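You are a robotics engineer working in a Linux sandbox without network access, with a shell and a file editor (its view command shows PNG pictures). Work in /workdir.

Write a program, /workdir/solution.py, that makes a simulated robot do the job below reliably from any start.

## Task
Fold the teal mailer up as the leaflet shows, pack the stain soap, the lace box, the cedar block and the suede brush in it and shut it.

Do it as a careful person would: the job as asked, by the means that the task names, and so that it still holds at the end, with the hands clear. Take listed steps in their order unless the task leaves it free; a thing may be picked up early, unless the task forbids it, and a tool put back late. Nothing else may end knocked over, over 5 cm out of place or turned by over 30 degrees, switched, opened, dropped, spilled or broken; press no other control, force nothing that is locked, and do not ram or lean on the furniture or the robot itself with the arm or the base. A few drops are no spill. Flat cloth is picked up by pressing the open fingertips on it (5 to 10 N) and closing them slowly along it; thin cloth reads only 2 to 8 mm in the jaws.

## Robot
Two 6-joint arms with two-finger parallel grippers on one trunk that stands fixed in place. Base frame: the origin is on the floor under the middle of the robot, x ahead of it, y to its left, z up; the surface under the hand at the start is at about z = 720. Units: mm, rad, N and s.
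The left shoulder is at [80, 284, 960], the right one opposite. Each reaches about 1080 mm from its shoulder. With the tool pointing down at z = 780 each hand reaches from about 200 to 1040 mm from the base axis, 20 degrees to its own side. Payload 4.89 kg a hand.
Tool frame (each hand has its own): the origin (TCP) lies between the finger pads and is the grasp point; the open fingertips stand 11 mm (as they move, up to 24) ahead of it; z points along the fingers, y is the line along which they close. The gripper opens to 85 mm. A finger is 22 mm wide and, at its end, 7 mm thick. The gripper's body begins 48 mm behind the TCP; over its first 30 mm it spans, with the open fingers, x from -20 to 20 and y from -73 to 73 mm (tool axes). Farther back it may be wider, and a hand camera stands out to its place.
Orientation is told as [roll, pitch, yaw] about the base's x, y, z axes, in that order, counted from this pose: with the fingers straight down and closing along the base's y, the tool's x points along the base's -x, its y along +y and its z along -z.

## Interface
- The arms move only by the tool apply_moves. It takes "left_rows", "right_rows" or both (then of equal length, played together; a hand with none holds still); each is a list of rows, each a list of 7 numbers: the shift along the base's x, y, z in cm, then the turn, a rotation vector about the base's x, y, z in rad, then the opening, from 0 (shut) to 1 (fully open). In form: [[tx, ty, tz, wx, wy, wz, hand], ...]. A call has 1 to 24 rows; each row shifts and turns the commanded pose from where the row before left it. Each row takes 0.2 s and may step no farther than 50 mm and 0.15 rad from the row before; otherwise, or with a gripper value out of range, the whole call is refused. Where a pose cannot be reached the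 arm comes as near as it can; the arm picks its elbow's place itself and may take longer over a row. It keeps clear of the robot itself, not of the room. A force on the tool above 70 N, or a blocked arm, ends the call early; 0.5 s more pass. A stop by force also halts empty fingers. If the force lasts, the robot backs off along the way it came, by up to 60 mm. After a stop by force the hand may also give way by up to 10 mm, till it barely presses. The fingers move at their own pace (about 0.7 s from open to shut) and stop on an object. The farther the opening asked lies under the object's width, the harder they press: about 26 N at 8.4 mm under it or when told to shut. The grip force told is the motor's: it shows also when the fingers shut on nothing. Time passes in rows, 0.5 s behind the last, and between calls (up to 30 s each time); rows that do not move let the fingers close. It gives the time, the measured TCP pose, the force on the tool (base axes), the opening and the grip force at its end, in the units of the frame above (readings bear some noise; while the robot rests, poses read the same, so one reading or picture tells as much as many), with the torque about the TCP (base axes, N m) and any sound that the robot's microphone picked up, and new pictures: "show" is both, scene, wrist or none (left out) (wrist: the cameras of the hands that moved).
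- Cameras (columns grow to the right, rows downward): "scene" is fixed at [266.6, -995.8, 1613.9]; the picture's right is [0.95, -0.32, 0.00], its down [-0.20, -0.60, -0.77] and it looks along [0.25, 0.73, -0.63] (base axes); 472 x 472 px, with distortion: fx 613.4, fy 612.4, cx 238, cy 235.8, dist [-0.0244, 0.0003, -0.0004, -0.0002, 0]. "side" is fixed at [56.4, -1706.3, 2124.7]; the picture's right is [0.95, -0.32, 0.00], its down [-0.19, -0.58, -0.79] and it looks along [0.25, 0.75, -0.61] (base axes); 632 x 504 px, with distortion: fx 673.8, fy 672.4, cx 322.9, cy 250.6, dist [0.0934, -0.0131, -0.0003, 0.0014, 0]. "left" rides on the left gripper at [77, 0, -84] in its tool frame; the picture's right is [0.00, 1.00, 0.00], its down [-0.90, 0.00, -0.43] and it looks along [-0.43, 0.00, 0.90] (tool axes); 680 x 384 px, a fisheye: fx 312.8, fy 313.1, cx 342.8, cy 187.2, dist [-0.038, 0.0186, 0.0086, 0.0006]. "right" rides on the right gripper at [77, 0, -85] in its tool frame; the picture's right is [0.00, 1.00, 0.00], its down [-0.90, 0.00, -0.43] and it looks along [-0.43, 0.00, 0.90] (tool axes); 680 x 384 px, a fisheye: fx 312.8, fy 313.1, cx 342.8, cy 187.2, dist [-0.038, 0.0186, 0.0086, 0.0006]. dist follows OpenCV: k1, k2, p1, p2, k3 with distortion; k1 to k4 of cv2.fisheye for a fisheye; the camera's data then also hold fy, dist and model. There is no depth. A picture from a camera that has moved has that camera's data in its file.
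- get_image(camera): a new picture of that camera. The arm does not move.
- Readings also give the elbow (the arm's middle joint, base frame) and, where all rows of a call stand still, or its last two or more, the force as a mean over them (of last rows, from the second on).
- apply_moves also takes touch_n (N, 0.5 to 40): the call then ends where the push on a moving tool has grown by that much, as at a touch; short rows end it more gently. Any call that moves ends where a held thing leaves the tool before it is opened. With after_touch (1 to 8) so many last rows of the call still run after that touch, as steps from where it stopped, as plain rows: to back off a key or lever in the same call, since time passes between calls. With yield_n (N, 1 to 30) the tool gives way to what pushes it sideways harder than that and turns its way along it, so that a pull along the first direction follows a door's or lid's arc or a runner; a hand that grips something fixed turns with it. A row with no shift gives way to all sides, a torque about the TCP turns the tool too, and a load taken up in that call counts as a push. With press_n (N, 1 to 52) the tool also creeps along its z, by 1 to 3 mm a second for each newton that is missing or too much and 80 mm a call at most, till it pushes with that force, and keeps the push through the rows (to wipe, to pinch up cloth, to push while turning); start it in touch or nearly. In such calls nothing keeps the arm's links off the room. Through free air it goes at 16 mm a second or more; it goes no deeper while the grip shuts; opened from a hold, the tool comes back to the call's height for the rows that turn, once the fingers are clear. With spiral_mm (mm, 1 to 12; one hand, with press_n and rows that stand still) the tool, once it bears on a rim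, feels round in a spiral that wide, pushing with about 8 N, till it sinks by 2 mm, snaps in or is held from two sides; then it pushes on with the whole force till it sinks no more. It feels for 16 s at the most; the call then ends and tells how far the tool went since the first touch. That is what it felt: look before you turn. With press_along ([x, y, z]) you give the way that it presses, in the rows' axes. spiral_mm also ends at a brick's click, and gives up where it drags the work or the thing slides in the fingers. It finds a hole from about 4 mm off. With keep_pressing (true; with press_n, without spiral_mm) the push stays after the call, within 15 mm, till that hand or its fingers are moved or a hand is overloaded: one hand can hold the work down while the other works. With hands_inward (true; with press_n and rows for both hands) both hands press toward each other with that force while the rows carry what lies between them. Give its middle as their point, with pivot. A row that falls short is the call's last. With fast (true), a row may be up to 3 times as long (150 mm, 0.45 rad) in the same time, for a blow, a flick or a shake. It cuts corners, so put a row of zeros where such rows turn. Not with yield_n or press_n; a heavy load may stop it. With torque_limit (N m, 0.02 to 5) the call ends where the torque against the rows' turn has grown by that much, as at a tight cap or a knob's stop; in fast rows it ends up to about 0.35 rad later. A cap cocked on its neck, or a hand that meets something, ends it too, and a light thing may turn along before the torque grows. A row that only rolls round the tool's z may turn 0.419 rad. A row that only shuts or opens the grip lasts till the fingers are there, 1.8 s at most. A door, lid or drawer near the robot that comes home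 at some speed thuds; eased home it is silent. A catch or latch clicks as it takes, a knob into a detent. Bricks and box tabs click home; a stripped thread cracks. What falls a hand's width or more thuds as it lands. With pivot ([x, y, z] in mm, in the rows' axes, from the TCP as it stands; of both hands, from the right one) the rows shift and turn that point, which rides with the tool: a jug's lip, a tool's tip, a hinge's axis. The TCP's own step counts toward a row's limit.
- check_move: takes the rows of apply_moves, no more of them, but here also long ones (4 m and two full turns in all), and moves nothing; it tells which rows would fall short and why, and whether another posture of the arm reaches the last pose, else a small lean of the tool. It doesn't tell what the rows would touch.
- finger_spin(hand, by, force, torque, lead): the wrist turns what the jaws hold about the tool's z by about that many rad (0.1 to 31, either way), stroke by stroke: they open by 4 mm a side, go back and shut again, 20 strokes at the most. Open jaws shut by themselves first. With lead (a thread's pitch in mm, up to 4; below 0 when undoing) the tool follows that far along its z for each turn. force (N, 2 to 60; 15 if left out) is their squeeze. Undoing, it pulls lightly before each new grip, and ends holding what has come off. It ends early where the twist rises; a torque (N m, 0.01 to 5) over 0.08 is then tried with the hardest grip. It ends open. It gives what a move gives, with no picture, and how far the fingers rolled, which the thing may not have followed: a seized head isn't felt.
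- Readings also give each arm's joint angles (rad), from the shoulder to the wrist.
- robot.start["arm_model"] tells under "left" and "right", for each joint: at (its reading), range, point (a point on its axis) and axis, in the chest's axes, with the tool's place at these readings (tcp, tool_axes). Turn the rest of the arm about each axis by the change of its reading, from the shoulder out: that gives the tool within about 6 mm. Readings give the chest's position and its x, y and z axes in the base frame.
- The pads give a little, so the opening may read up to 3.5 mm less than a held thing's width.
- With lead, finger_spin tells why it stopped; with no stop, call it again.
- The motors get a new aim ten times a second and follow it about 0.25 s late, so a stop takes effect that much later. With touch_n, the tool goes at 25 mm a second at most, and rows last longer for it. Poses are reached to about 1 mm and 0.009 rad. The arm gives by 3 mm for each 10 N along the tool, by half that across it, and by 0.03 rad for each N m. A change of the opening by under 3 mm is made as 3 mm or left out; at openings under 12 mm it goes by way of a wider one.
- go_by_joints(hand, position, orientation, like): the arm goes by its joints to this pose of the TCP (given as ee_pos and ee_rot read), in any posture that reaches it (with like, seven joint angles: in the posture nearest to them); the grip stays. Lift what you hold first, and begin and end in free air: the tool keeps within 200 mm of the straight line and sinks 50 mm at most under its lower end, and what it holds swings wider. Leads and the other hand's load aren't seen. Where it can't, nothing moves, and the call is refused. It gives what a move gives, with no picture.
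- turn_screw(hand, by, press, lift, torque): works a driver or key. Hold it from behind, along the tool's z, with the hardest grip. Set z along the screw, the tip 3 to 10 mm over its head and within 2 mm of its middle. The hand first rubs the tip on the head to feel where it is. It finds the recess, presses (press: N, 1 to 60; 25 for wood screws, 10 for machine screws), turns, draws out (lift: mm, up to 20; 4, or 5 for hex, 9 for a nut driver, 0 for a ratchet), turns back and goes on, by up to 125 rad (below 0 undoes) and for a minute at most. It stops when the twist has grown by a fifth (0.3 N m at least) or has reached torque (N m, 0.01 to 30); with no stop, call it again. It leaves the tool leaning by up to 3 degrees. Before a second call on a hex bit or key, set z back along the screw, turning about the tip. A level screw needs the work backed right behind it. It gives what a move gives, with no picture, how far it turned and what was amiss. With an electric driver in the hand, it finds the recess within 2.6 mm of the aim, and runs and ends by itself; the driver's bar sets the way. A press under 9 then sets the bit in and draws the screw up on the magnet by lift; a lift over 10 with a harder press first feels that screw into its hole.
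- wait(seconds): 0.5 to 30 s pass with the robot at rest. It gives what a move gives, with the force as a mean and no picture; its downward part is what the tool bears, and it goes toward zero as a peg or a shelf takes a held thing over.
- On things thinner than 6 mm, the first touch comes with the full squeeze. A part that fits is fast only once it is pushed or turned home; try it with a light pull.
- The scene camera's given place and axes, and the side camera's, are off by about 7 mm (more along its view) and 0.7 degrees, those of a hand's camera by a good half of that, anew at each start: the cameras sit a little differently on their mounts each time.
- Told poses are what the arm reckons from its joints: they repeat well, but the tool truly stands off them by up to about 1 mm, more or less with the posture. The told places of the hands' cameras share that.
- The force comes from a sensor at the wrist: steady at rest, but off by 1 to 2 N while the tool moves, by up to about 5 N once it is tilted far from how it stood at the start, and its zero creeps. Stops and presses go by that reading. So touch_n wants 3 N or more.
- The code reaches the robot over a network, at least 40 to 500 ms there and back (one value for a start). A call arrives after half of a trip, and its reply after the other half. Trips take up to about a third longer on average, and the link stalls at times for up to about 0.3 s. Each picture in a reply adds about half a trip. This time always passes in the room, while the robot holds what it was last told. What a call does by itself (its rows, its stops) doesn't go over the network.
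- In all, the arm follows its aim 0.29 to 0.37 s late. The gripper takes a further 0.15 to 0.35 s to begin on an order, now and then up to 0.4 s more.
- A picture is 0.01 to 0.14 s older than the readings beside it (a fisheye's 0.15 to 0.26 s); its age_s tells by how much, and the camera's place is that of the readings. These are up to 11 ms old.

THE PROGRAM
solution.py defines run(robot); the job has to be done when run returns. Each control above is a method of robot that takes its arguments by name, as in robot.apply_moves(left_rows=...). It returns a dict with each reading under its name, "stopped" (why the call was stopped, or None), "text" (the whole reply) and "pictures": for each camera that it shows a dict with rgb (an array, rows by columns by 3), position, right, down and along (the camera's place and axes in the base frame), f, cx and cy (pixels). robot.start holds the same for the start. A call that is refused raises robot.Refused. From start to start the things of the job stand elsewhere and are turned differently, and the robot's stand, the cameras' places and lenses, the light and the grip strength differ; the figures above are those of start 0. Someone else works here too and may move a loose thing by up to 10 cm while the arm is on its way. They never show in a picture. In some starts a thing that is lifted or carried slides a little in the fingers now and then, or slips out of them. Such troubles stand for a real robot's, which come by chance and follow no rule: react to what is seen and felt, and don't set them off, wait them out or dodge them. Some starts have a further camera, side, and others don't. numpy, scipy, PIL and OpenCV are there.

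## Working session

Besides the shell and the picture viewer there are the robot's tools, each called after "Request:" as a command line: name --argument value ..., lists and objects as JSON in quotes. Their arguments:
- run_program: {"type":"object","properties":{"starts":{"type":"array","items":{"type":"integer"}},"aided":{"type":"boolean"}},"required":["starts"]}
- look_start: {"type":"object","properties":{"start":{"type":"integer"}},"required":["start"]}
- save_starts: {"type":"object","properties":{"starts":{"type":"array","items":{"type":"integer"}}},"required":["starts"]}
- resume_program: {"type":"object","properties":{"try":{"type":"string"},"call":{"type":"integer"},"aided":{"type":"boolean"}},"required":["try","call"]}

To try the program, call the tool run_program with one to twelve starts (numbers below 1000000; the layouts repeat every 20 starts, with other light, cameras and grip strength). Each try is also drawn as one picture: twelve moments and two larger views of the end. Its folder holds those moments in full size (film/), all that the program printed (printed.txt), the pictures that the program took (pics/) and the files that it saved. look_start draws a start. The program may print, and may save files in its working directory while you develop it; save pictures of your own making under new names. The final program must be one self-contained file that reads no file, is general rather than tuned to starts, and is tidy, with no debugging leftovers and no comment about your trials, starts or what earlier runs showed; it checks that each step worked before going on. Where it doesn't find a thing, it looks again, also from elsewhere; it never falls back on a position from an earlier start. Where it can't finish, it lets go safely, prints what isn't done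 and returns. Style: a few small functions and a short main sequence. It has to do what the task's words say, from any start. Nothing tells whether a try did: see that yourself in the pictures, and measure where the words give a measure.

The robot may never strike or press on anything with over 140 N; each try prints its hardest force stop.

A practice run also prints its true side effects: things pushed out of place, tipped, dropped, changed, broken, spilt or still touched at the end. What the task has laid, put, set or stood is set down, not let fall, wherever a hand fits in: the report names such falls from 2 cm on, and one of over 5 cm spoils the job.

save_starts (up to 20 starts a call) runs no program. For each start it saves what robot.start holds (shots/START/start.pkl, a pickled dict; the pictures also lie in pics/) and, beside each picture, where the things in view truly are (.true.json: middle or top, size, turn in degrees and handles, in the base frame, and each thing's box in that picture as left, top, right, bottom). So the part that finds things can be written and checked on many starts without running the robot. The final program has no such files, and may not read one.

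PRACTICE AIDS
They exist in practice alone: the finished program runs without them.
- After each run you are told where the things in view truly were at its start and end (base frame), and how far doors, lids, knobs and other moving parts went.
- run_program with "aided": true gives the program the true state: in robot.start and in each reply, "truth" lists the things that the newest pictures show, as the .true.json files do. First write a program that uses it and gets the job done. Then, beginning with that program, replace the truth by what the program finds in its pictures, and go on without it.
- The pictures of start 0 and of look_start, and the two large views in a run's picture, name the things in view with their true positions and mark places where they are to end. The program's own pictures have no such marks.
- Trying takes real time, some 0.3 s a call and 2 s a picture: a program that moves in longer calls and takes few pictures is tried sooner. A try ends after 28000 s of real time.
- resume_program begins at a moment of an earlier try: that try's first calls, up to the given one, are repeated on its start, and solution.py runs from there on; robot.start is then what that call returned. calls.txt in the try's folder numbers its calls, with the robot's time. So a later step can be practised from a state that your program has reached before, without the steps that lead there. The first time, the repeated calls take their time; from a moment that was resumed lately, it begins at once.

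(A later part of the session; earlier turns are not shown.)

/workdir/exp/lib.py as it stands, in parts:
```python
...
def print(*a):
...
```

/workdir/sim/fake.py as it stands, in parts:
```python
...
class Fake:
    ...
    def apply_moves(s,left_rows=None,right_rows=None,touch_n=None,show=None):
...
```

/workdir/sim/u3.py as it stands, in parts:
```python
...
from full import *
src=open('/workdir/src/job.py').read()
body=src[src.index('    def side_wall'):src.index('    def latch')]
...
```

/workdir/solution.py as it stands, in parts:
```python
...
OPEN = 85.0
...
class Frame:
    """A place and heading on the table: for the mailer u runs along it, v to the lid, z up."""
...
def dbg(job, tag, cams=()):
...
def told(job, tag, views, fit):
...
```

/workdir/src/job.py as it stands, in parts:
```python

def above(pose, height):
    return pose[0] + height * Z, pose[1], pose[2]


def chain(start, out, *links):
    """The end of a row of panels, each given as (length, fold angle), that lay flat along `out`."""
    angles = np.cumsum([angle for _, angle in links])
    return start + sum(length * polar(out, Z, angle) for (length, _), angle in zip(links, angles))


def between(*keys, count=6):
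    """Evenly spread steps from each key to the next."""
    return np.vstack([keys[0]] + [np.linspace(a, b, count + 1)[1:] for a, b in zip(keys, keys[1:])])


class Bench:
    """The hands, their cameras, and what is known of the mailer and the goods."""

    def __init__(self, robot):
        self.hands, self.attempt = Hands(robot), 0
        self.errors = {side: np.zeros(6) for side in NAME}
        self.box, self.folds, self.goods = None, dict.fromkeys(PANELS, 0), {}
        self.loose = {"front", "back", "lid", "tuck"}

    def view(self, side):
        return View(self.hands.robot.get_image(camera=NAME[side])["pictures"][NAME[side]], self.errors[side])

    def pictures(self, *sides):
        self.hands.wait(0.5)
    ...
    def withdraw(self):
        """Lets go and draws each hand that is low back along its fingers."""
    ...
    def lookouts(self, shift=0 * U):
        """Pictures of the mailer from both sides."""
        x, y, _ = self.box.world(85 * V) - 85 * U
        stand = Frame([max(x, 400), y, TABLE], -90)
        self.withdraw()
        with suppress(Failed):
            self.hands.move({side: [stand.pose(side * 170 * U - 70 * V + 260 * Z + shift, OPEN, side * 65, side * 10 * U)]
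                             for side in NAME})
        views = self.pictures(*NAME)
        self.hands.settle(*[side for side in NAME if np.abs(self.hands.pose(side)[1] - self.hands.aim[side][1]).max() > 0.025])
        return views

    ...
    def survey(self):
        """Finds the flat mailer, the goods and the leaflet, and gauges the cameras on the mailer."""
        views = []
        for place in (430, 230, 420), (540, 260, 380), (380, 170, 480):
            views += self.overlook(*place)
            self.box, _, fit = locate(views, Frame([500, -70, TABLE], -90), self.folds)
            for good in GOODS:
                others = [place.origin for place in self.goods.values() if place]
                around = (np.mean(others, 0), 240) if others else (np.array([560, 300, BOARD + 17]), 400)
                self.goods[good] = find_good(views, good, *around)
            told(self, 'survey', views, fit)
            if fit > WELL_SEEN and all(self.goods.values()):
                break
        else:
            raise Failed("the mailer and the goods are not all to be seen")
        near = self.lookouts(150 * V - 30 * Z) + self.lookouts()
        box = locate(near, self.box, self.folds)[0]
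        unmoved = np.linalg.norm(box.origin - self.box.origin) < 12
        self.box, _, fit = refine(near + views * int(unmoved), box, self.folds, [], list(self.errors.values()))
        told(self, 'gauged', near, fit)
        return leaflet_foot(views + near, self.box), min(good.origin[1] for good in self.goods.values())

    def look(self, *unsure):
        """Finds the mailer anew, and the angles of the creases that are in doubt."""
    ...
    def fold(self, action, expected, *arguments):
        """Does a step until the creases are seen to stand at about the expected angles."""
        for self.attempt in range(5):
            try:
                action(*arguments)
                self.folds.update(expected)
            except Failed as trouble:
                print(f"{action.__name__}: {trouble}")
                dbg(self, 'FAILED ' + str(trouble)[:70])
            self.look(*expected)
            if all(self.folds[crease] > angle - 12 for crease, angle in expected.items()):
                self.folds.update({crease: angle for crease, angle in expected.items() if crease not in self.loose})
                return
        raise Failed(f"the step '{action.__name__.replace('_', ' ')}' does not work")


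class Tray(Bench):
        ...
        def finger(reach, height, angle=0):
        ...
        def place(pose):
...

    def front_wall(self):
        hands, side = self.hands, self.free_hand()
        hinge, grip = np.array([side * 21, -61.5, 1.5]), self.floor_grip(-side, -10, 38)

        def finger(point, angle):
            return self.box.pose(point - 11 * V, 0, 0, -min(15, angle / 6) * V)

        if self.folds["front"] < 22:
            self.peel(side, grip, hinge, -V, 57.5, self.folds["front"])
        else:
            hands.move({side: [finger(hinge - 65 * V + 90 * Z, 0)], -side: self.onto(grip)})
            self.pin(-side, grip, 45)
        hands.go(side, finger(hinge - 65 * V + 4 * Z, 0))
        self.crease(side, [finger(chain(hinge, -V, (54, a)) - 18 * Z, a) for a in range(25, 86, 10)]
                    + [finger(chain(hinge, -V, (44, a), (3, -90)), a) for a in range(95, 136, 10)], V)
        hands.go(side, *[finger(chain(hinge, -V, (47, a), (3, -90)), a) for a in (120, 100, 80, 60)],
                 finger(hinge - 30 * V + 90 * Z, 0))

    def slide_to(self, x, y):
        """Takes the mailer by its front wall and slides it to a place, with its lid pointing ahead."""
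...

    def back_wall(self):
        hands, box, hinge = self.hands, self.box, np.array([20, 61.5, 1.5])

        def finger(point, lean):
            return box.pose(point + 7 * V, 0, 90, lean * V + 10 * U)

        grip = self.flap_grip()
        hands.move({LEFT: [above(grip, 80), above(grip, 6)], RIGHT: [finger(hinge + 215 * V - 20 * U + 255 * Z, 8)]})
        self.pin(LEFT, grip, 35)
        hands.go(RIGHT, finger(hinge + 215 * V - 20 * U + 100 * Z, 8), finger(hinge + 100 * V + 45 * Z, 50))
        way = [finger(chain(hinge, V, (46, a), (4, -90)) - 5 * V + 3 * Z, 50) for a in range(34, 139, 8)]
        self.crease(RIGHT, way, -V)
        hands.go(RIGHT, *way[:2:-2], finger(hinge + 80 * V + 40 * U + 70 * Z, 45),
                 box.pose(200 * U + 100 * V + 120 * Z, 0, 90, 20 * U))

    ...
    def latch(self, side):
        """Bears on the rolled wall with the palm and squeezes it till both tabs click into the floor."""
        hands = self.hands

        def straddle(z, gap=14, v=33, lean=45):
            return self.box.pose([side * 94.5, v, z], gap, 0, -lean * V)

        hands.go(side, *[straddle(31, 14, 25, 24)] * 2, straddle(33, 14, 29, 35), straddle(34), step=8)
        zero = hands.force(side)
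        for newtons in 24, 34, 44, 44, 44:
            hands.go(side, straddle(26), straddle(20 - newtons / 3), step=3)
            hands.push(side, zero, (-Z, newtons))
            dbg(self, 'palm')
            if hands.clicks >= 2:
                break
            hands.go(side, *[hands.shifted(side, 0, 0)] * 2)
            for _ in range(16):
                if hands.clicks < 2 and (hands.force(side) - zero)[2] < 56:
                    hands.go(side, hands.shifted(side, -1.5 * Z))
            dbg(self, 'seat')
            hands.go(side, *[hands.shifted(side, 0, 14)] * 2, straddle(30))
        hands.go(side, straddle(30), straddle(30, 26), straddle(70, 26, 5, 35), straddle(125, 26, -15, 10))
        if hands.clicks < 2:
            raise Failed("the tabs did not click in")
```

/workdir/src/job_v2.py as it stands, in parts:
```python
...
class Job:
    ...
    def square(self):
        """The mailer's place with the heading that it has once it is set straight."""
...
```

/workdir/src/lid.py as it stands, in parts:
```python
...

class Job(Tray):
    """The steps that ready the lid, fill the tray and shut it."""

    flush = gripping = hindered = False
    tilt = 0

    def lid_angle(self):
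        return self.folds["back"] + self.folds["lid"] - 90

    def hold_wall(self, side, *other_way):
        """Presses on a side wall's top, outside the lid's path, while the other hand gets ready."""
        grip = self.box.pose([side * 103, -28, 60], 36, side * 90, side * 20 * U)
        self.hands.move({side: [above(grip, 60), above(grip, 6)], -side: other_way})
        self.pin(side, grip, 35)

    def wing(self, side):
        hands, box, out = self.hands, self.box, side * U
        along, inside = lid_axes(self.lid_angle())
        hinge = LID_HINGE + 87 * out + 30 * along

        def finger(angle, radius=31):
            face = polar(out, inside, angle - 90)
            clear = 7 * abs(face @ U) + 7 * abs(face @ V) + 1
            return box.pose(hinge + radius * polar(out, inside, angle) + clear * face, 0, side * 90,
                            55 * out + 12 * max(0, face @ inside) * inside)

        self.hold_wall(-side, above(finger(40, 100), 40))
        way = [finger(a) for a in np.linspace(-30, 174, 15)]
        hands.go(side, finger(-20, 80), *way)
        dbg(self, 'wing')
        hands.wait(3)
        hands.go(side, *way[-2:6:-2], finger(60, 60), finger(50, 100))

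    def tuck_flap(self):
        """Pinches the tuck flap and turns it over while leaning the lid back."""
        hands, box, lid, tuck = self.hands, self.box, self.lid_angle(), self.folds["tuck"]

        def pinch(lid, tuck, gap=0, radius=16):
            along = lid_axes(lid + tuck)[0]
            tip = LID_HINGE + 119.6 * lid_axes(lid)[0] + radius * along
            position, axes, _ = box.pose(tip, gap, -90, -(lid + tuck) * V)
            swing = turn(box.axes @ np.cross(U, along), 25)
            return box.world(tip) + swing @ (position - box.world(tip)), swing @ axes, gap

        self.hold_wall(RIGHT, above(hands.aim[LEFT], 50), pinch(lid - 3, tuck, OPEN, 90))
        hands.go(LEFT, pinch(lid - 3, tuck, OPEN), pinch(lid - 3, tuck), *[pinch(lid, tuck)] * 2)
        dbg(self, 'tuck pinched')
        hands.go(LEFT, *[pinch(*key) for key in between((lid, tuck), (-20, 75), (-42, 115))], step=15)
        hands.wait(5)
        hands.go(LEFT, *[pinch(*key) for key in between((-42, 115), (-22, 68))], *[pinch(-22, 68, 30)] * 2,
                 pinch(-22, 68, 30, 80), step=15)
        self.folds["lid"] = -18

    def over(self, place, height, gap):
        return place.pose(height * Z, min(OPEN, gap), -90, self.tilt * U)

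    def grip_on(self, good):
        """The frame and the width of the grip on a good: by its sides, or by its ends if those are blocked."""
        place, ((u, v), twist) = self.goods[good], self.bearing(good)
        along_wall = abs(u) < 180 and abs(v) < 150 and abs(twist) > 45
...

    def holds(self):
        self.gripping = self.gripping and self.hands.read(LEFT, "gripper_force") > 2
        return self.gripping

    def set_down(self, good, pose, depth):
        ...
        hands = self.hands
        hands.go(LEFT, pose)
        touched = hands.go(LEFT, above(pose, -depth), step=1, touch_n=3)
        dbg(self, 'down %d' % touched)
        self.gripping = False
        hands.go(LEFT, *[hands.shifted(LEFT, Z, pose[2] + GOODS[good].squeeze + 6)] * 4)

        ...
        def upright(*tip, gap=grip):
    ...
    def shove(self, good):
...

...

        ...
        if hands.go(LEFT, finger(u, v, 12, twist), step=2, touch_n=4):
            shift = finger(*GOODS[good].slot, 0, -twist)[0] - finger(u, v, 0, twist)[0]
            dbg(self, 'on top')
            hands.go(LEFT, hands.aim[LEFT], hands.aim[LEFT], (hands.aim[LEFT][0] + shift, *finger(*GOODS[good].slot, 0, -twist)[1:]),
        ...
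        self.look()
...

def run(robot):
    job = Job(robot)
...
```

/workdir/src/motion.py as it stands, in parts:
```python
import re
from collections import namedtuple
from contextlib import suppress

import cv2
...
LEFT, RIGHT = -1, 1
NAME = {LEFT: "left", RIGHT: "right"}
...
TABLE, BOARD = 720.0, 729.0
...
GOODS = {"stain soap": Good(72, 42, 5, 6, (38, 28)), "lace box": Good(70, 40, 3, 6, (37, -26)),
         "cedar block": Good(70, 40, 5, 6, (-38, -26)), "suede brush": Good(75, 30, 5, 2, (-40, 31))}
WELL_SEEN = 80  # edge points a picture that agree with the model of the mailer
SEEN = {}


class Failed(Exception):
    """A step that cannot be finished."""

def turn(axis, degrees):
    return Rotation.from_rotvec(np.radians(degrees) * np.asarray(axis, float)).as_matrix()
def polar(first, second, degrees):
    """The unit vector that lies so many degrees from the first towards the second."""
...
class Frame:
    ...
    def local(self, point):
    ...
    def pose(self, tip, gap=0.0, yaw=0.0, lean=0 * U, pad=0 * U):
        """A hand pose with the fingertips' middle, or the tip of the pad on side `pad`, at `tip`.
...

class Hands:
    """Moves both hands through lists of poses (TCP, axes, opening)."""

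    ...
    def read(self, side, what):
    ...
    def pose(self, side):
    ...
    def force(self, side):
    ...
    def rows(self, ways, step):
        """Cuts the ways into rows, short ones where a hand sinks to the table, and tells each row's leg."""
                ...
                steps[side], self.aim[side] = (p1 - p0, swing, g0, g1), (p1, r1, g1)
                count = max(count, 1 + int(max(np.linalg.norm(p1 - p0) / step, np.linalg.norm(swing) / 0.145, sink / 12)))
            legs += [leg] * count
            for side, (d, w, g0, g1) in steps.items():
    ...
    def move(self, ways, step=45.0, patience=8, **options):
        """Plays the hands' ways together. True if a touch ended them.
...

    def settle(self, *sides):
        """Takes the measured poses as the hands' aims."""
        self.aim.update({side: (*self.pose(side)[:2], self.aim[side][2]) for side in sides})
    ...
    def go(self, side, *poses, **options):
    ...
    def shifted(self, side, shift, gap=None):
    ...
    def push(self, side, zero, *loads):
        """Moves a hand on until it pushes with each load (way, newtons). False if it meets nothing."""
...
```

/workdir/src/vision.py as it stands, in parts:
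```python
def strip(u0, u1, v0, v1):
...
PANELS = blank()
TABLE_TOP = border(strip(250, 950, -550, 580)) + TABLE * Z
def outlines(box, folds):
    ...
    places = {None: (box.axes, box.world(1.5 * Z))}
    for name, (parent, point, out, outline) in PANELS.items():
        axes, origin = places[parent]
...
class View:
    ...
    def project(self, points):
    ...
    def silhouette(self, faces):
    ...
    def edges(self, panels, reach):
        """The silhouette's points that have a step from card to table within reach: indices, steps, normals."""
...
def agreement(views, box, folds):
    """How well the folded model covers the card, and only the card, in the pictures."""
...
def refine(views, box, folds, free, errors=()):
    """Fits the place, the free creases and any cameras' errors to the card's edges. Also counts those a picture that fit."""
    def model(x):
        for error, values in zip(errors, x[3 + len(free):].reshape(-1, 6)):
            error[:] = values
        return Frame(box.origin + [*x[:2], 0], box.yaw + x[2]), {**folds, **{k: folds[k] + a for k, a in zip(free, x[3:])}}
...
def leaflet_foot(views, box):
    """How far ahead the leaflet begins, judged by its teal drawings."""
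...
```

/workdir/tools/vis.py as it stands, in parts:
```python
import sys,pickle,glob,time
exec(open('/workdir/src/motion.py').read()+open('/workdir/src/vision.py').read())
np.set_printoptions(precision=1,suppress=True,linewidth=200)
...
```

```bash
cd /workdir && python3 - <<'EOF'
def sub(path, *pairs):
    s=open(path).read()
    for a,b in pairs:
        assert s.count(a)==1,(path,a,s.count(a))
        s=s.replace(a,b)
    open(path,'w').write(s)

sub('src/motion.py',
('import re\nfrom collections import namedtuple\nfrom contextlib import suppress\n',
 '''"""Folds the teal mailer, packs the four goods in it and shuts it.

One hand pins the card while the other folds a panel. After each step a hinged model of the
blank is fitted to the hand cameras' pictures, and a step that did not take is done again.
"""
import re
from collections import namedtuple
from contextlib import suppress
from functools import partial
'''),
('WELL_SEEN = 80  # edge points a picture that agree with the model of the mailer\n',
 '''WELL_SEEN = 80  # edge points a picture that agree with the model of the mailer
LID_HINGE = np.array([0, 62.5, 59.7])
LEFT_ARM_FOOT = np.array([60, 420, TABLE])
'''),
('def turn(axis, degrees):','# Geometry and motion\n\ndef turn(axis, degrees):'),
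('class Hands:\n','''def above(pose, height):
    return pose[0] + height * Z, pose[1], pose[2]


def chain(start, out, *links):
    """The end of a row of panels, each given as (length, fold angle), that lay flat along `out`."""
    angles = np.cumsum([angle for _, angle in links])
    return start + sum(length * polar(out, Z, angle) for (length, _), angle in zip(links, angles))


def between(*keys, count=6):
    """Evenly spread steps from each key to the next."""
    return np.vstack([keys[0]] + [np.linspace(a, b, count + 1)[1:] for a, b in zip(keys, keys[1:])])


def lid_axes(angle):
    """Along the lid and towards its inside, with the lid tipped so far forward from upright."""
    return polar(Z, -V, angle), polar(Z, -V, angle + 90)


def tilt_at(place):
    """How far the left hand has to lean along a good for its wrist to keep 305 mm from the arm's foot."""
    u, v, _ = -place.local(LEFT_ARM_FOOT)
    return np.sign(u) * np.clip((np.sqrt(max(0, 305 ** 2 - v ** 2)) - abs(u)) / 4, 0, 30)


class Hands:
'''))

s=open('src/vision.py').read(); open('src/vision.py','w').write('\n\n# Seeing\n\n'+s.lstrip('\n'))
s=open('src/job.py').read(); open('src/job.py','w').write('\n\n# The job\n\n'+s[s.index('class Bench:'):])
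s=open('src/lid.py').read(); open('src/lid.py','w').write('\n\n'+s[s.index('class Job('):])

sub('src/job.py',
("        self.box, _, fit = refine(near + views * int(unmoved), box, self.folds, [], list(self.errors.values()))\n        told(self, 'gauged', near, fit)\n        return leaflet_foot(views + near, self.box), min(good.origin[1] for good in self.goods.values())\n",
 "        self.box = refine(near + views * int(unmoved), box, self.folds, [], list(self.errors.values()))[0]\n        told(self, 'gauged', near, 0)\n        self.leaflet_x = leaflet_foot(views + near, self.box)\n"),
("        self.box, self.folds, self.goods = None, dict.fromkeys(PANELS, 0), {}\n",
 "        self.box, self.folds, self.goods, self.leaflet_x = None, dict.fromkeys(PANELS, 0), {}, None\n"),
("for self.attempt in range(5):","for self.attempt in range(7):"),
('''            hands.go(side, straddle(26), straddle(20 - newtons / 3), step=3)
            hands.push(side, zero, (-Z, newtons))
            dbg(self, 'palm')
            if hands.clicks >= 2:
                break
            hands.go(side, *[hands.shifted(side, 0, 0)] * 2)
            for _ in range(16):
                if hands.clicks < 2 and (hands.force(side) - zero)[2] < 56:
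                    hands.go(side, hands.shifted(side, -1.5 * Z))
            dbg(self, 'seat')
            hands.go(side, *[hands.shifted(side, 0, 14)] * 2, straddle(30))
''','''            hands.go(side, straddle(26), straddle(20 - newtons / 3), step=3)
            hands.push(side, zero, (-Z, newtons))
            dbg(self, 'palm')
            if hands.clicks >= 2:
                break
            with suppress(Failed):
                hands.go(side, *[hands.shifted(side, 0, 0)] * 2)
                for _ in range(16):
                    if hands.clicks < 2 and (hands.force(side) - zero)[2] < 56:
                        hands.go(side, hands.shifted(side, -1.5 * Z))
                dbg(self, 'seat')
                hands.go(side, *[hands.shifted(side, 0, 14)] * 2, straddle(30))
'''),
('''            raise Failed("the tabs did not click in")
''','''            raise Failed("the tabs did not click in")

    def fold_tray(self):
        """Folds the four walls, sliding the mailer to where it keeps clear of the leaflet and the goods."""
        goods_y = min(good.origin[1] for good in self.goods.values())
        self.fold(self.front_wall, {"front": 80})
        self.slide_to(np.clip(self.leaflet_x - 345, 295, 540), min(goods_y - 300, -80))
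        self.fold(self.lift_lid, {"back": 53})
        self.fold(self.back_wall, {"back": 80})
        self.slide_to(np.clip(self.leaflet_x - 230, 470, 540), min(goods_y - 370, -80))
        for side in RIGHT, LEFT:
            self.fold(self.ears, {(side, "front ear"): 89, (side, "back ear"): 89}, side)
        for side in LEFT, RIGHT:
            self.fold(self.side_wall, {(side, "outer"): 90, (side, "inner"): 88}, side)
'''))

s=open('src/lid.py').read()
s=s[:s.index('def run(robot):')].rstrip('\n')+'''

    def shut(self):
        self.look()
        self.fold(self.shut_lid, {"lid": 90})
        if not self.flush:
            raise Failed("something keeps the lid from going home")


def run(robot):
    job = Job(robot)
    steps = [("find the things", job.survey), ("fold the tray", job.fold_tray), ("fold the lid's flaps", job.fold_flaps),
             *[(f"pack the {good}", partial(job.pack, good)) for good in GOODS], ("shut the lid", job.shut)]
    for done, (_, step) in enumerate(steps):
        try:
            step()
        except (Failed, robot.Refused) as trouble:
            print(f"Stopped: {trouble}. Not done: {', '.join(name for name, _ in steps[done:])}.")
            with suppress(robot.Refused):
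                job.withdraw()
            return
    print("The mailer is folded, packed and shut.")
'''
open('src/lid.py','w').write(s)
sub('src/lid.py',
('''        self.folds["lid"] = -18

''','''        self.folds["lid"] = -18

    def fold_flaps(self):
        for side in RIGHT, LEFT:
            self.fold(self.wing, {(side, "wing"): 94}, side)
        self.fold(self.tuck_flap, {"tuck": 66})

'''),
('''        touched = hands.go(LEFT, above(pose, -depth), step=1, touch_n=3)
        dbg(self, 'down %d' % touched)
''','''        hands.go(LEFT, above(pose, -depth), step=1, touch_n=3)
        dbg(self, 'down')
'''))
EOF
cat > tools/final.py <<'EOF'
import re
text=''.join(open('/workdir/src/%s.py'%n).read() for n in ('motion','vision','job','lid'))
out=[l for l in text.split('\n') if not re.match(r'\s*(dbg\(|told\(|told_good\(|note\(|ARC\.|SEEN[\[ ])',l)]
open('/workdir/solution.py','w').write('\n'.join(out))
EOF
python3 tools/final.py; python3 -m py_compile solution.py; python3 -m pyflakes solution.py 2>&1 | head; wc solution.py; awk 'length>125' solution.py | wc -l; awk 'length>125 {print FNR": "length": "$0}' solution.py; grep -nE 'dbg|told|note\(|ARC|[^_]SEEN' solution.py
```

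```text
python3.13: No module named pyflakes
 1062  7005 53870 solution.py
11
139: 129:             self.reply = self.robot.apply_moves(**{NAME[side] + "_rows": rows[side][done:done + 24] for side in ways}, **options)
153: 127:             return self.move({side: way[min(leg, len(way) - 1):] for side, way in ways.items()}, step, patience - 1, **options)
181: 126:             self.go(side, self.shifted(side, sum(way * np.clip(0.3 * lack, -3, 3) for lack, (way, _) in zip(missing, loads))))
246: 126:         wood = (hue > 20) & (hue < 50) & (saturation > 0.2) & (value > 0.2) & (self.silhouette([self.project(TABLE_TOP)]) > 0)
352: 139:         return max(angles[abs(angles - 35) < 68], key=lambda a: agreement(views, place, {**guess, crease: a}) - 4 * abs(a - guess[crease]))
370: 127:         return [((hue > 43) & (hue < 70) & (saturation > 0.3), 75, 44), ((hue > 48) & (hue < 75) & (view.value > 0.6), 75, 44)]
376: 127:     coloured = (abs(hue - 178) < 28) & (saturation > 0.45) | ((abs(hue + 9) < 21) | (abs(hue - 65) < 18)) & (saturation > 0.55)
380: 139:     wood = cv2.morphologyEx(np.uint8((hue > 25) & (hue < 43) & (saturation > 0.2) & (view.value > 0.16)), cv2.MORPH_CLOSE, np.ones((9, 9)))
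461: 127:         self.hands.settle(*[side for side in NAME if np.abs(self.hands.pose(side)[1] - self.hands.aim[side][1]).max() > 0.025])
957: 133:             hands.go(LEFT, hands.aim[LEFT], hands.aim[LEFT], (hands.aim[LEFT][0] + shift, *finger(*GOODS[good].slot, 0, -twist)[1:]),
1023: 126:             return box.pose((rear + fore) / 2, np.linalg.norm(across), -90, -np.degrees(np.arctan2(across[2], across[1])) * V)
```

```bash
cd /workdir && python3 - <<'EOF'
def sub(path, *pairs):
    s=open(path).read()
    for a,b in pairs:
        assert s.count(a)==1,(path,a,s.count(a))
        s=s.replace(a,b)
    open(path,'w').write(s)
sub('src/motion.py',
('''            self.reply = self.robot.apply_moves(**{NAME[side] + "_rows": rows[side][done:done + 24] for side in ways}, **options)
''','''            batch = {NAME[side] + "_rows": rows[side][done:done + 24] for side in ways}
            self.reply = self.robot.apply_moves(**batch, **options)
'''),
('''            return self.move({side: way[min(leg, len(way) - 1):] for side, way in ways.items()}, step, patience - 1, **options)
''','''            rest = {side: way[min(leg, len(way) - 1):] for side, way in ways.items()}
            return self.move(rest, step, patience - 1, **options)
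'''),
('''            self.go(side, self.shifted(side, sum(way * np.clip(0.3 * lack, -3, 3) for lack, (way, _) in zip(missing, loads))))
''','''            shift = sum(way * np.clip(0.3 * lack, -3, 3) for lack, (way, _) in zip(missing, loads))
            self.go(side, self.shifted(side, shift))
'''),
('''                count = max(count, 1 + int(max(np.linalg.norm(p1 - p0) / step, np.linalg.norm(swing) / 0.145, sink / 12)))
''','''                needed = max(np.linalg.norm(p1 - p0) / step, np.linalg.norm(swing) / 0.145, sink / 12)
                count = max(count, 1 + int(needed))
'''),
('''    def settle(self, *sides):
''','''    def askew(self, side):
        return np.abs(self.pose(side)[1] - self.aim[side][1]).max() > 0.025

    def settle(self, *sides):
'''))
sub('src/vision.py',
('''        wood = (hue > 20) & (hue < 50) & (saturation > 0.2) & (value > 0.2) & (self.silhouette([self.project(TABLE_TOP)]) > 0)
''','''        table = self.silhouette([self.project(TABLE_TOP)]) > 0
        wood = table & (hue > 20) & (hue < 50) & (saturation > 0.2) & (value > 0.2)
'''),
('''        return max(angles[abs(angles - 35) < 68], key=lambda a: agreement(views, place, {**guess, crease: a}) - 4 * abs(a - guess[crease]))
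''','''        return max(angles[abs(angles - 35) < 68],
                   key=lambda a: agreement(views, place, {**guess, crease: a}) - 4 * abs(a - guess[crease]))
'''),
('''        return [((hue > 43) & (hue < 70) & (saturation > 0.3), 75, 44), ((hue > 48) & (hue < 75) & (view.value > 0.6), 75, 44)]
''','''        return [((hue > 43) & (hue < 70) & (saturation > 0.3), 75, 44),
                ((hue > 48) & (hue < 75) & (view.value > 0.6), 75, 44)]
'''),
('''    coloured = (abs(hue - 178) < 28) & (saturation > 0.45) | ((abs(hue + 9) < 21) | (abs(hue - 65) < 18)) & (saturation > 0.55)
    coloured = cv2.dilate(cv2.erode(np.uint8(coloured), np.ones((3, 3))), np.ones((7, 7)))
''','''    card = (abs(hue - 178) < 28) & (saturation > 0.45)
    other_goods = ((abs(hue + 9) < 21) | (abs(hue - 65) < 18)) & (saturation > 0.55)
    coloured = cv2.dilate(cv2.erode(np.uint8(card | other_goods), np.ones((3, 3))), np.ones((7, 7)))
'''),
('''    wood = cv2.morphologyEx(np.uint8((hue > 25) & (hue < 43) & (saturation > 0.2) & (view.value > 0.16)), cv2.MORPH_CLOSE, np.ones((9, 9)))
''','''    wood = (hue > 25) & (hue < 43) & (saturation > 0.2) & (view.value > 0.16)
    wood = cv2.morphologyEx(np.uint8(wood), cv2.MORPH_CLOSE, np.ones((9, 9)))
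'''),
('''    """Fits the place, the free creases and any cameras' errors to the card's edges. Also counts those a picture that fit."""
''','''    """Fits the place, the free creases and any cameras' errors to the card's edges.

    Gives the place, the folds and how many edge points a picture agree with them."""
'''))
sub('src/job.py',
('''        self.hands.settle(*[side for side in NAME if np.abs(self.hands.pose(side)[1] - self.hands.aim[side][1]).max() > 0.025])
''','''        self.hands.settle(*filter(self.hands.askew, NAME))
'''))
sub('src/lid.py',
('''            shift = finger(*GOODS[good].slot, 0, -twist)[0] - finger(u, v, 0, twist)[0]
''','''            start, (goal, *rest) = hands.aim[LEFT], finger(*GOODS[good].slot, 0, -twist)
'''),
('''            hands.go(LEFT, hands.aim[LEFT], hands.aim[LEFT], (hands.aim[LEFT][0] + shift, *finger(*GOODS[good].slot, 0, -twist)[1:]),
                     step=5, press_n=8)
''','''            hands.go(LEFT, start, start, (start[0] + goal - finger(u, v, 0, twist)[0], *rest), step=5, press_n=8)
'''),
('''            return box.pose((rear + fore) / 2, np.linalg.norm(across), -90, -np.degrees(np.arctan2(across[2], across[1])) * V)
''','''            slope = np.degrees(np.arctan2(across[2], across[1]))
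            return box.pose((rear + fore) / 2, np.linalg.norm(across), -90, -slope * V)
'''),
('''    def hold_wall(self, side, *other_way):''','''    def hold_wall(self, side, *other_way):'''),
('''    def wing(self, side):
''','''    def wing(self, side):
        """Folds a wing of the lid inwards, so far that it springs back to about square."""
'''),
('''    def holds(self):
''','''    def holds(self):
        """Whether the good that was gripped is still in the fingers."""
'''),
('''    def over(self, place, height, gap):
''','''    def over(self, place, height, gap):
        """The left hand's pose over a good."""
'''))
sub('src/job.py',
('''    def front_wall(self):
''','''    def front_wall(self):
        """Peels the front wall off the table and creases it."""
'''),
('''    def back_wall(self):
''','''    def back_wall(self):
        """Creases the raised back wall from behind, under the lid."""
'''))
EOF
python3 tools/final.py; python3 -m py_compile solution.py; awk 'length>120 {print FNR": "length": "$0}' solution.py
```

```text
221: 124:                 ("outer", "floor", strip(98.3, 156.7, -61.5, 61.5)), ("top", (side, "outer"), strip(156.7, 163.4, -58, 58)),
339: 123:         return Frame(box.origin + [*x[:2], 0], box.yaw + x[2]), {**folds, **{k: folds[k] + a for k, a in zip(free, x[3:])}}
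472: 122:             self.hands.move({side: [stand.pose(side * 170 * U - 70 * V + 260 * Z + shift, OPEN, side * 65, side * 10 * U)]
555: 122:         """Butts the shut fingers against the edge of a panel, `start` degrees off the table, and lifts it by friction."""
973: 121:         self.hold_wall(RIGHT, finger(-20, -30, 140, 0), finger(u, -30, 85, twist), finger(u, v - 5 * (v > 0), 50, twist))
982: 123:         """Looks for a good in the mailer and, unless it is known to be there, where it was last and all over the table."""
987: 125:                 (last - 30 * U, 250, last, 160), ([430, 230, TABLE], 380, table, 400), ([540, 330, TABLE], 380, table, 400))]
1071: 121:     steps = [("find the things", job.survey), ("fold the tray", job.fold_tray), ("fold the lid's flaps", job.fold_flaps),
```

```bash
cd /workdir && python3 - <<'EOF'
def sub(path, *pairs):
    s=open(path).read()
    for a,b in pairs:
        assert s.count(a)==1,(path,a,s.count(a))
        s=s.replace(a,b)
    open(path,'w').write(s)
sub('src/vision.py',
('''("outer", "floor", strip(98.3, 156.7, -61.5, 61.5)), ("top", (side, "outer"), strip(156.7, 163.4, -58, 58)),
''','''("outer", "floor", strip(98.3, 156.7, -61.5, 61.5)),
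                ("top", (side, "outer"), strip(156.7, 163.4, -58, 58)),
'''),
('''        return Frame(box.origin + [*x[:2], 0], box.yaw + x[2]), {**folds, **{k: folds[k] + a for k, a in zip(free, x[3:])}}
''','''        changed = {crease: folds[crease] + change for crease, change in zip(free, x[3:])}
        return Frame(box.origin + [*x[:2], 0], box.yaw + x[2]), {**folds, **changed}
'''))
sub('src/job.py',
('''        stand = Frame([max(x, 400), y, TABLE], -90)
''','''        stand, tip = Frame([max(x, 400), y, TABLE], -90), shift - 70 * V + 260 * Z
'''),
('''            self.hands.move({side: [stand.pose(side * 170 * U - 70 * V + 260 * Z + shift, OPEN, side * 65, side * 10 * U)]
                             for side in NAME})
''','''            self.hands.move({side: [stand.pose(tip + side * 170 * U, OPEN, side * 65, side * 10 * U)] for side in NAME})
'''),
('"""Butts the shut fingers against the edge of a panel, `start` degrees off the table, and lifts it by friction."""',
 '"""Butts the shut fingers on the edge of a panel, `start` degrees off the table, and lifts it by friction."""'))
sub('src/lid.py',
('''        self.hold_wall(RIGHT, finger(-20, -30, 140, 0), finger(u, -30, 85, twist), finger(u, v - 5 * (v > 0), 50, twist))
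''','''        self.hold_wall(RIGHT, finger(-20, -30, 140, 0), finger(u, -30, 85, twist),
                       finger(u, v - 5 * (v > 0), 50, twist))
'''),
('"""Looks for a good in the mailer and, unless it is known to be there, where it was last and all over the table."""',
 '"""Looks for a good in the mailer and, unless it is known to be there, where it was last and on the table."""'),
('''(last - 30 * U, 250, last, 160), ([430, 230, TABLE], 380, table, 400), ([540, 330, TABLE], 380, table, 400))]
''','''(last - 30 * U, 250, last, 160),
                ([430, 230, TABLE], 380, table, 400), ([540, 330, TABLE], 380, table, 400))]
'''),
('''    steps = [("find the things", job.survey), ("fold the tray", job.fold_tray), ("fold the lid's flaps", job.fold_flaps),
             *[(f"pack the {good}", partial(job.pack, good)) for good in GOODS], ("shut the lid", job.shut)]
''','''    steps = [("find the things", job.survey),
             ("fold the tray", job.fold_tray),
             ("fold the lid's flaps", job.fold_flaps),
             *[(f"pack the {good}", partial(job.pack, good)) for good in GOODS],
             ("shut the lid", job.shut)]
'''))
EOF
python3 tools/final.py; python3 -m py_compile solution.py; awk 'length>120 {print FNR": "length": "$0}' solution.py
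python3 - <<'EOF'
import ast,builtins,symtable
src=open('/workdir/solution.py').read(); t=ast.parse(src)
top=symtable.symtable(src,'s','exec'); G={s.get_name() for s in top.get_symbols() if s.is_assigned() or s.is_imported() or s.is_namespace()}
def walk(tb):
    for s in tb.get_symbols():
        if s.is_global() and s.is_referenced() and s.get_name() not in G and not hasattr(builtins,s.get_name()): print('undefined',tb.get_name(),s.get_name())
    for c in tb.get_children(): walk(c)
walk(top)
names={n.id for n in ast.walk(t) if isinstance(n,ast.Name) and isinstance(n.ctx,ast.Load)}|{n.attr for n in ast.walk(t) if isinstance(n,ast.Attribute)}
print('unused top',[g for g in G if g not in names])
for f in ast.walk(t):
    if isinstance(f,ast.FunctionDef):
        if f.name not in names and not f.name.startswith('__'): print('unused fn',f.name)
        st={n.id for n in ast.walk(f) if isinstance(n,ast.Name) and isinstance(n.ctx,ast.Store)}|{a.arg for a in f.args.args}
        ld={n.id for n in ast.walk(f) if isinstance(n,ast.Name) and isinstance(n.ctx,ast.Load)}
        if st-ld-{'_','self'}: print('unused var',f.name,st-ld)
EOF
for f in motion vision job lid; do cp src/$f.py src/${f}_v9.py; done
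```

```text
undefined top z
unused top ['run']
unused var outlines {'outline'}
unused fn run
```

```bash
cd /workdir && sed -i 's/for name, (parent, point, out, outline) in PANELS.items():/for name, (parent, point, out, _) in PANELS.items():/' src/vision.py && python3 tools/final.py && python3 -m py_compile solution.py && cp solution.py final_a.py && cat tools/end.py
```

```text
import pickle,glob,sys,numpy as np
for D in sorted(glob.glob('runs/'+sys.argv[1])):
    T={}
    fs=sorted(glob.glob(D+'/look*.pkl'))
    for f in fs:
        d=pickle.load(open(f,'rb')); T.update(d['truth'])
    if 'teal mailer' not in T: continue
    m=T['teal mailer']; a=np.radians(m['yaw']); A=np.array([[np.cos(a),-np.sin(a)],[np.sin(a),np.cos(a)]])
    g=lambda k:'%.0f'%T['teal mailer '+k]['now'] if 'teal mailer '+k in T else '?'
    print(D[5:],'wing',g('left lid wing'),g('right lid wing'),'z',T.get('teal mailer left lid wing',{}).get('centre',[0]*3)[2],'top',g('left wall top'),g('right wall top'),'in',g('left inner wall'),g('right inner wall'),
      *['%s%s'%(k[:2],((np.array(T[k]['centre'][:2])-m['centre'][:2])@A).round().astype(int)) for k in ('stain soap','lace box','cedar block','suede brush') if k in T])
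```

Request:
run_program --starts '[202,205,207,213,216,217,218,219,220,223,226,229]'

```text
start 202: the program ran to its end; ended at 840 s after 482 calls; force stops 0; side effects: none; picture: runs/057_start202/film.png
truly, at the start (base frame, mm): teal mailer middle [335.0, -191.0, 721.0], turned -124.0 degrees; stain soap middle [435.0, 159.0, 738.0], turned 39.0 degrees; teal mailer inside top [338.0, -194.0, 723.0], turned -124.0 degrees; lace box middle [385.0, 214.0, 737.0], turned 33.0 degrees; cedar block middle [348.0, 279.0, 737.0], turned 39.0 degrees; suede brush middle [298.0, 334.0, 737.0], turned 33.0 degrees; teal mailer left lid wing middle [546.0, -202.0, 721.0], turned to 0.0 degrees (shut 90.0, open 0.0); leaflet middle [758.0, -92.0, 853.0], turned -103.0 degrees; teal mailer left back ear middle [477.0, -139.0, 721.0], turned to 0.0 degrees (shut 90.0, open 0.0); teal mailer lid middle [484.0, -291.0, 721.0], turned to 0.0 degrees (shut 90.0, open 0.0); teal mailer tuck flap middle [555.0, -338.0, 721.0], turned to -0.0 degrees (shut 90.0, open 0.0); teal mailer back wall middle [410.0, -242.0, 721.0], turned to -0.0 degrees (shut 90.0, open 0.0); teal mailer left outer wall middle [406.0, -85.0, 721.0], turned to 0.0 degrees (shut 90.0, open 0.0); teal mailer left wall top middle [424.0, -58.0, 721.0], turned to 0.0 degrees (shut 90.0, open 0.0); teal mailer left inner wall middle [442.0, -32.0, 721.0], turned to 0.0 degrees (shut 90.0, open 0.0); teal mailer right lid wing middle [425.0, -382.0, 721.0], turned to 0.0 degrees (shut 90.0, open 0.0)
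truly, at the end (base frame, mm): teal mailer middle [479.0, -217.0, 721.0], turned -92.0 degrees; stain soap middle [505.0, -256.0, 732.0], turned -93.0 degrees; teal mailer inside top [483.0, -218.0, 723.0], turned -92.0 degrees; lace box middle [449.0, -254.0, 731.0], turned -93.0 degrees; teal mailer left wall top middle [483.0, -122.0, 780.0], turned to 86.4 degrees (shut 90.0, open 0.0); teal mailer right wall top middle [476.0, -313.0, 779.0], turned to 91.4 degrees (shut 90.0, open 0.0); teal mailer left front ear middle [448.0, -121.0, 750.0], turned to 89.5 degrees (shut 90.0, open 0.0); teal mailer left lid wing middle [482.0, -132.0, 756.0], turned to 95.1 degrees (shut 90.0, open 0.0); teal mailer left outer wall middle [483.0, -119.0, 751.0], turned to 89.5 degrees (shut 90.0, open 0.0); teal mailer right lid wing middle [476.0, -302.0, 756.0], turned to 95.5 degrees (shut 90.0, open 0.0); teal mailer right outer wall middle [475.0, -316.0, 751.0], turned to 89.5 degrees (shut 90.0, open 0.0); teal mailer left inner wall middle [483.0, -126.0, 751.0], turned to 92.8 degrees (shut 90.0, open 0.0); teal mailer right inner wall middle [476.0, -309.0, 751.0], turned to 87.9 degrees (shut 90.0, open 0.0); teal mailer right back ear middle [509.0, -314.0, 749.0], turned to 89.5 degrees (shut 90.0, open 0.0); teal mailer left back ear middle [516.0, -124.0, 749.0], turned to 89.6 degrees (shut 90.0, open 0.0); teal mailer lid middle [480.0, -217.0, 777.0], turned to 91.0 degrees (shut 90.0, open 0.0)
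truly, parts that move: teal mailer left lid wing turns from 90 (shut) to 0 (open) degrees: 0 at the start, 0 to 168.6 on the way, 95.1 at the end; teal mailer left back ear turns from 90 (shut) to 0 (open) degrees: 0 at the start, -3.8 to 154.6 on the way, 89.6 at the end; teal mailer lid turns from 90 (shut) to 0 (open) degrees: 0 at the start, -36.4 to 91.1 on the way, 91 at the end; teal mailer tuck flap turns from 90 (shut) to 0 (open) degrees: -0 at the start, -0 to 112.9 on the way, 88.6 at the end; teal mailer back wall turns from 90 (shut) to 0 (open) degrees: -0 at the start, -0 to 137 on the way, 91.2 at the end; teal mailer left outer wall turns from 90 (shut) to 0 (open) degrees: 0 at the start, 0 to 90.5 on the way, 89.5 at the end; teal mailer left wall top turns from 90 (shut) to 0 (open) degrees: 0 at the start, -0.4 to 87.1 on the way, 86.4 at the end; teal mailer left inner wall turns from 90 (shut) to 0 (open) degrees: 0 at the start, 0 to 129 on the way, 92.8 at the end
front_wall: the panel slipped off the fingers
The mailer is folded, packed and shut.

start 205: the program ran to its end; ended at 1051 s after 588 calls; force stops 1, the hardest at 70 N; side effects: none; picture: runs/057_start205/film.png
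truly, at the start (base frame, mm): teal mailer middle [391.0, -86.0, 721.0], turned -97.0 degrees; stain soap middle [704.0, 389.0, 738.0], turned 135.0 degrees; teal mailer inside top [395.0, -86.0, 723.0], turned -97.0 degrees; lace box middle [655.0, 334.0, 737.0], turned 129.0 degrees; cedar block middle [594.0, 290.0, 737.0], turned 135.0 degrees; suede brush middle [545.0, 235.0, 737.0], turned 129.0 degrees; teal mailer lid middle [570.0, -107.0, 721.0], turned to -0.0 degrees (shut 90.0, open 0.0); goods board middle [624.0, 312.0, 724.0], turned 132.0 degrees; teal mailer back wall middle [481.0, -97.0, 721.0], turned to -0.0 degrees (shut 90.0, open 0.0); teal mailer right lid wing middle [558.0, -215.0, 721.0], turned to 0.0 degrees (shut 90.0, open 0.0); teal mailer tuck flap middle [654.0, -117.0, 721.0], turned to -0.0 degrees (shut 90.0, open 0.0); teal mailer right back ear middle [465.0, -218.0, 721.0], turned to 0.0 degrees (shut 90.0, open 0.0); teal mailer left lid wing middle [584.0, 0.0, 721.0], turned to 0.0 degrees (shut 90.0, open 0.0); teal mailer left back ear middle [494.0, 25.0, 721.0], turned to 0.0 degrees (shut 90.0, open 0.0); teal mailer right outer wall middle [376.0, -212.0, 721.0], turned to 0.0 degrees (shut 90.0, open 0.0); teal mailer right wall top middle [372.0, -244.0, 721.0], turned to 0.0 degrees (shut 90.0, open 0.0)
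truly, at the end (base frame, mm): teal mailer middle [492.0, -119.0, 721.0], turned -84.0 degrees; teal mailer inside top [496.0, -118.0, 723.0], turned -84.0 degrees; cedar block middle [447.0, -72.0, 731.0], turned 96.0 degrees; suede brush middle [517.0, -79.0, 731.0], turned 97.0 degrees; teal mailer left wall top middle [482.0, -24.0, 779.0], turned to 92.3 degrees (shut 90.0, open 0.0); teal mailer left lid wing middle [480.0, -32.0, 766.0], turned to 88.8 degrees (shut 90.0, open 0.0); teal mailer right wall top middle [502.0, -214.0, 780.0], turned to 90.1 degrees (shut 90.0, open 0.0); teal mailer left front ear middle [448.0, -28.0, 749.0], turned to 89.5 degrees (shut 90.0, open 0.0); teal mailer left outer wall middle [481.0, -21.0, 751.0], turned to 89.5 degrees (shut 90.0, open 0.0); teal mailer left inner wall middle [482.0, -28.0, 751.0], turned to 87.0 degrees (shut 90.0, open 0.0); teal mailer right lid wing middle [498.0, -204.0, 766.0], turned to 95.0 degrees (shut 90.0, open 0.0); teal mailer left back ear middle [515.0, -21.0, 749.0], turned to 89.5 degrees (shut 90.0, open 0.0); teal mailer right front ear middle [469.0, -217.0, 749.0], turned to 89.5 degrees (shut 90.0, open 0.0); teal mailer lid middle [493.0, -119.0, 787.0], turned to 82.2 degrees (shut 90.0, open 0.0); teal mailer right outer wall middle [503.0, -217.0, 751.0], turned to 89.5 degrees (shut 90.0, open 0.0); teal mailer right inner wall middle [502.0, -210.0, 751.0], turned to 89.2 degrees (shut 90.0, open 0.0)
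truly, parts that move: teal mailer lid turns from 90 (shut) to 0 (open) degrees: -0 at the start, -37.7 to 82.6 on the way, 82.2 at the end; teal mailer back wall turns from 90 (shut) to 0 (open) degrees: -0 at the start, -0 to 138.5 on the way, 90.3 at the end; teal mailer right lid wing turns from 90 (shut) to 0 (open) degrees: 0 at the start, 0 to 166.5 on the way, 95 at the end; teal mailer tuck flap turns from 90 (shut) to 0 (open) degrees: -0 at the start, -0 to 113.6 on the way, 96.5 at the end; teal mailer right back ear turns from 90 (shut) to 0 (open) degrees: 0 at the start, -6 to 155.5 on the way, 89.5 at the end; teal mailer left lid wing turns from 90 (shut) to 0 (open) degrees: 0 at the start, 0 to 168.7 on the way, 88.8 at the end; teal mailer left back ear turns from 90 (shut) to 0 (open) degrees: 0 at the start, -6 to 156.8 on the way, 89.5 at the end; teal mailer right outer wall turns from 90 (shut) to 0 (open) degrees: 0 at the start, 0 to 90.6 on the way, 89.5 at the end
front_wall: the panel slipped off the fingers
pack: the lace box slipped out of the fingers
pack: the cedar block slipped out of the fingers
The mailer is folded, packed and shut.

start 207: the program ran to its end; ended at 759 s after 435 calls; force stops 0; side effects: none; picture: runs/057_start207/film.png
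truly, at the start (base frame, mm): teal mailer middle [464.0, 8.0, 721.0], turned -87.0 degrees; stain soap middle [722.0, 366.0, 738.0], turned 76.0 degrees; teal mailer inside top [468.0, 9.0, 723.0], turned -87.0 degrees; lace box middle [649.0, 380.0, 737.0], turned 70.0 degrees; cedar block middle [580.0, 409.0, 737.0], turned 76.0 degrees; suede brush middle [507.0, 423.0, 737.0], turned 70.0 degrees; goods board middle [614.0, 395.0, 724.0], turned 73.0 degrees; teal mailer back wall middle [555.0, 13.0, 721.0], turned to -0.0 degrees (shut 90.0, open 0.0); teal mailer lid middle [643.0, 18.0, 721.0], turned to -0.0 degrees (shut 90.0, open 0.0); teal mailer left back ear middle [546.0, 135.0, 721.0], turned to 0.0 degrees (shut 90.0, open 0.0); teal mailer left lid wing middle [638.0, 127.0, 721.0], turned to 0.0 degrees (shut 90.0, open 0.0); teal mailer left outer wall middle [457.0, 136.0, 721.0], turned to 0.0 degrees (shut 90.0, open 0.0); teal mailer right back ear middle [560.0, -109.0, 721.0], turned to 0.0 degrees (shut 90.0, open 0.0); teal mailer left inner wall middle [453.0, 200.0, 721.0], turned to 0.0 degrees (shut 90.0, open 0.0); teal mailer left wall top middle [455.0, 168.0, 721.0], turned to 0.0 degrees (shut 90.0, open 0.0); teal mailer right lid wing middle [651.0, -90.0, 721.0], turned to 0.0 degrees (shut 90.0, open 0.0)
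truly, at the end (base frame, mm): teal mailer middle [547.0, -82.0, 721.0], turned -90.0 degrees; stain soap middle [573.0, -116.0, 732.0], turned 90.0 degrees; teal mailer inside top [551.0, -82.0, 723.0], turned -90.0 degrees; lace box middle [520.0, -116.0, 732.0], turned 86.0 degrees; cedar block middle [521.0, -43.0, 731.0], turned 89.0 degrees; suede brush middle [579.0, -40.0, 731.0], turned 89.0 degrees; teal mailer right wall top middle [546.0, -177.0, 780.0], turned to 86.4 degrees (shut 90.0, open 0.0); teal mailer left wall top middle [547.0, 13.0, 779.0], turned to 91.3 degrees (shut 90.0, open 0.0); teal mailer right front ear middle [511.0, -177.0, 750.0], turned to 89.5 degrees (shut 90.0, open 0.0); teal mailer left front ear middle [512.0, 13.0, 750.0], turned to 89.5 degrees (shut 90.0, open 0.0); teal mailer right lid wing middle [546.0, -167.0, 756.0], turned to 96.7 degrees (shut 90.0, open 0.0); teal mailer right outer wall middle [546.0, -181.0, 751.0], turned to 89.5 degrees (shut 90.0, open 0.0); teal mailer left lid wing middle [547.0, 3.0, 756.0], turned to 93.8 degrees (shut 90.0, open 0.0); teal mailer left outer wall middle [547.0, 16.0, 751.0], turned to 89.5 degrees (shut 90.0, open 0.0); teal mailer right inner wall middle [546.0, -173.0, 751.0], turned to 92.8 degrees (shut 90.0, open 0.0); teal mailer left inner wall middle [547.0, 9.0, 751.0], turned to 88.0 degrees (shut 90.0, open 0.0)
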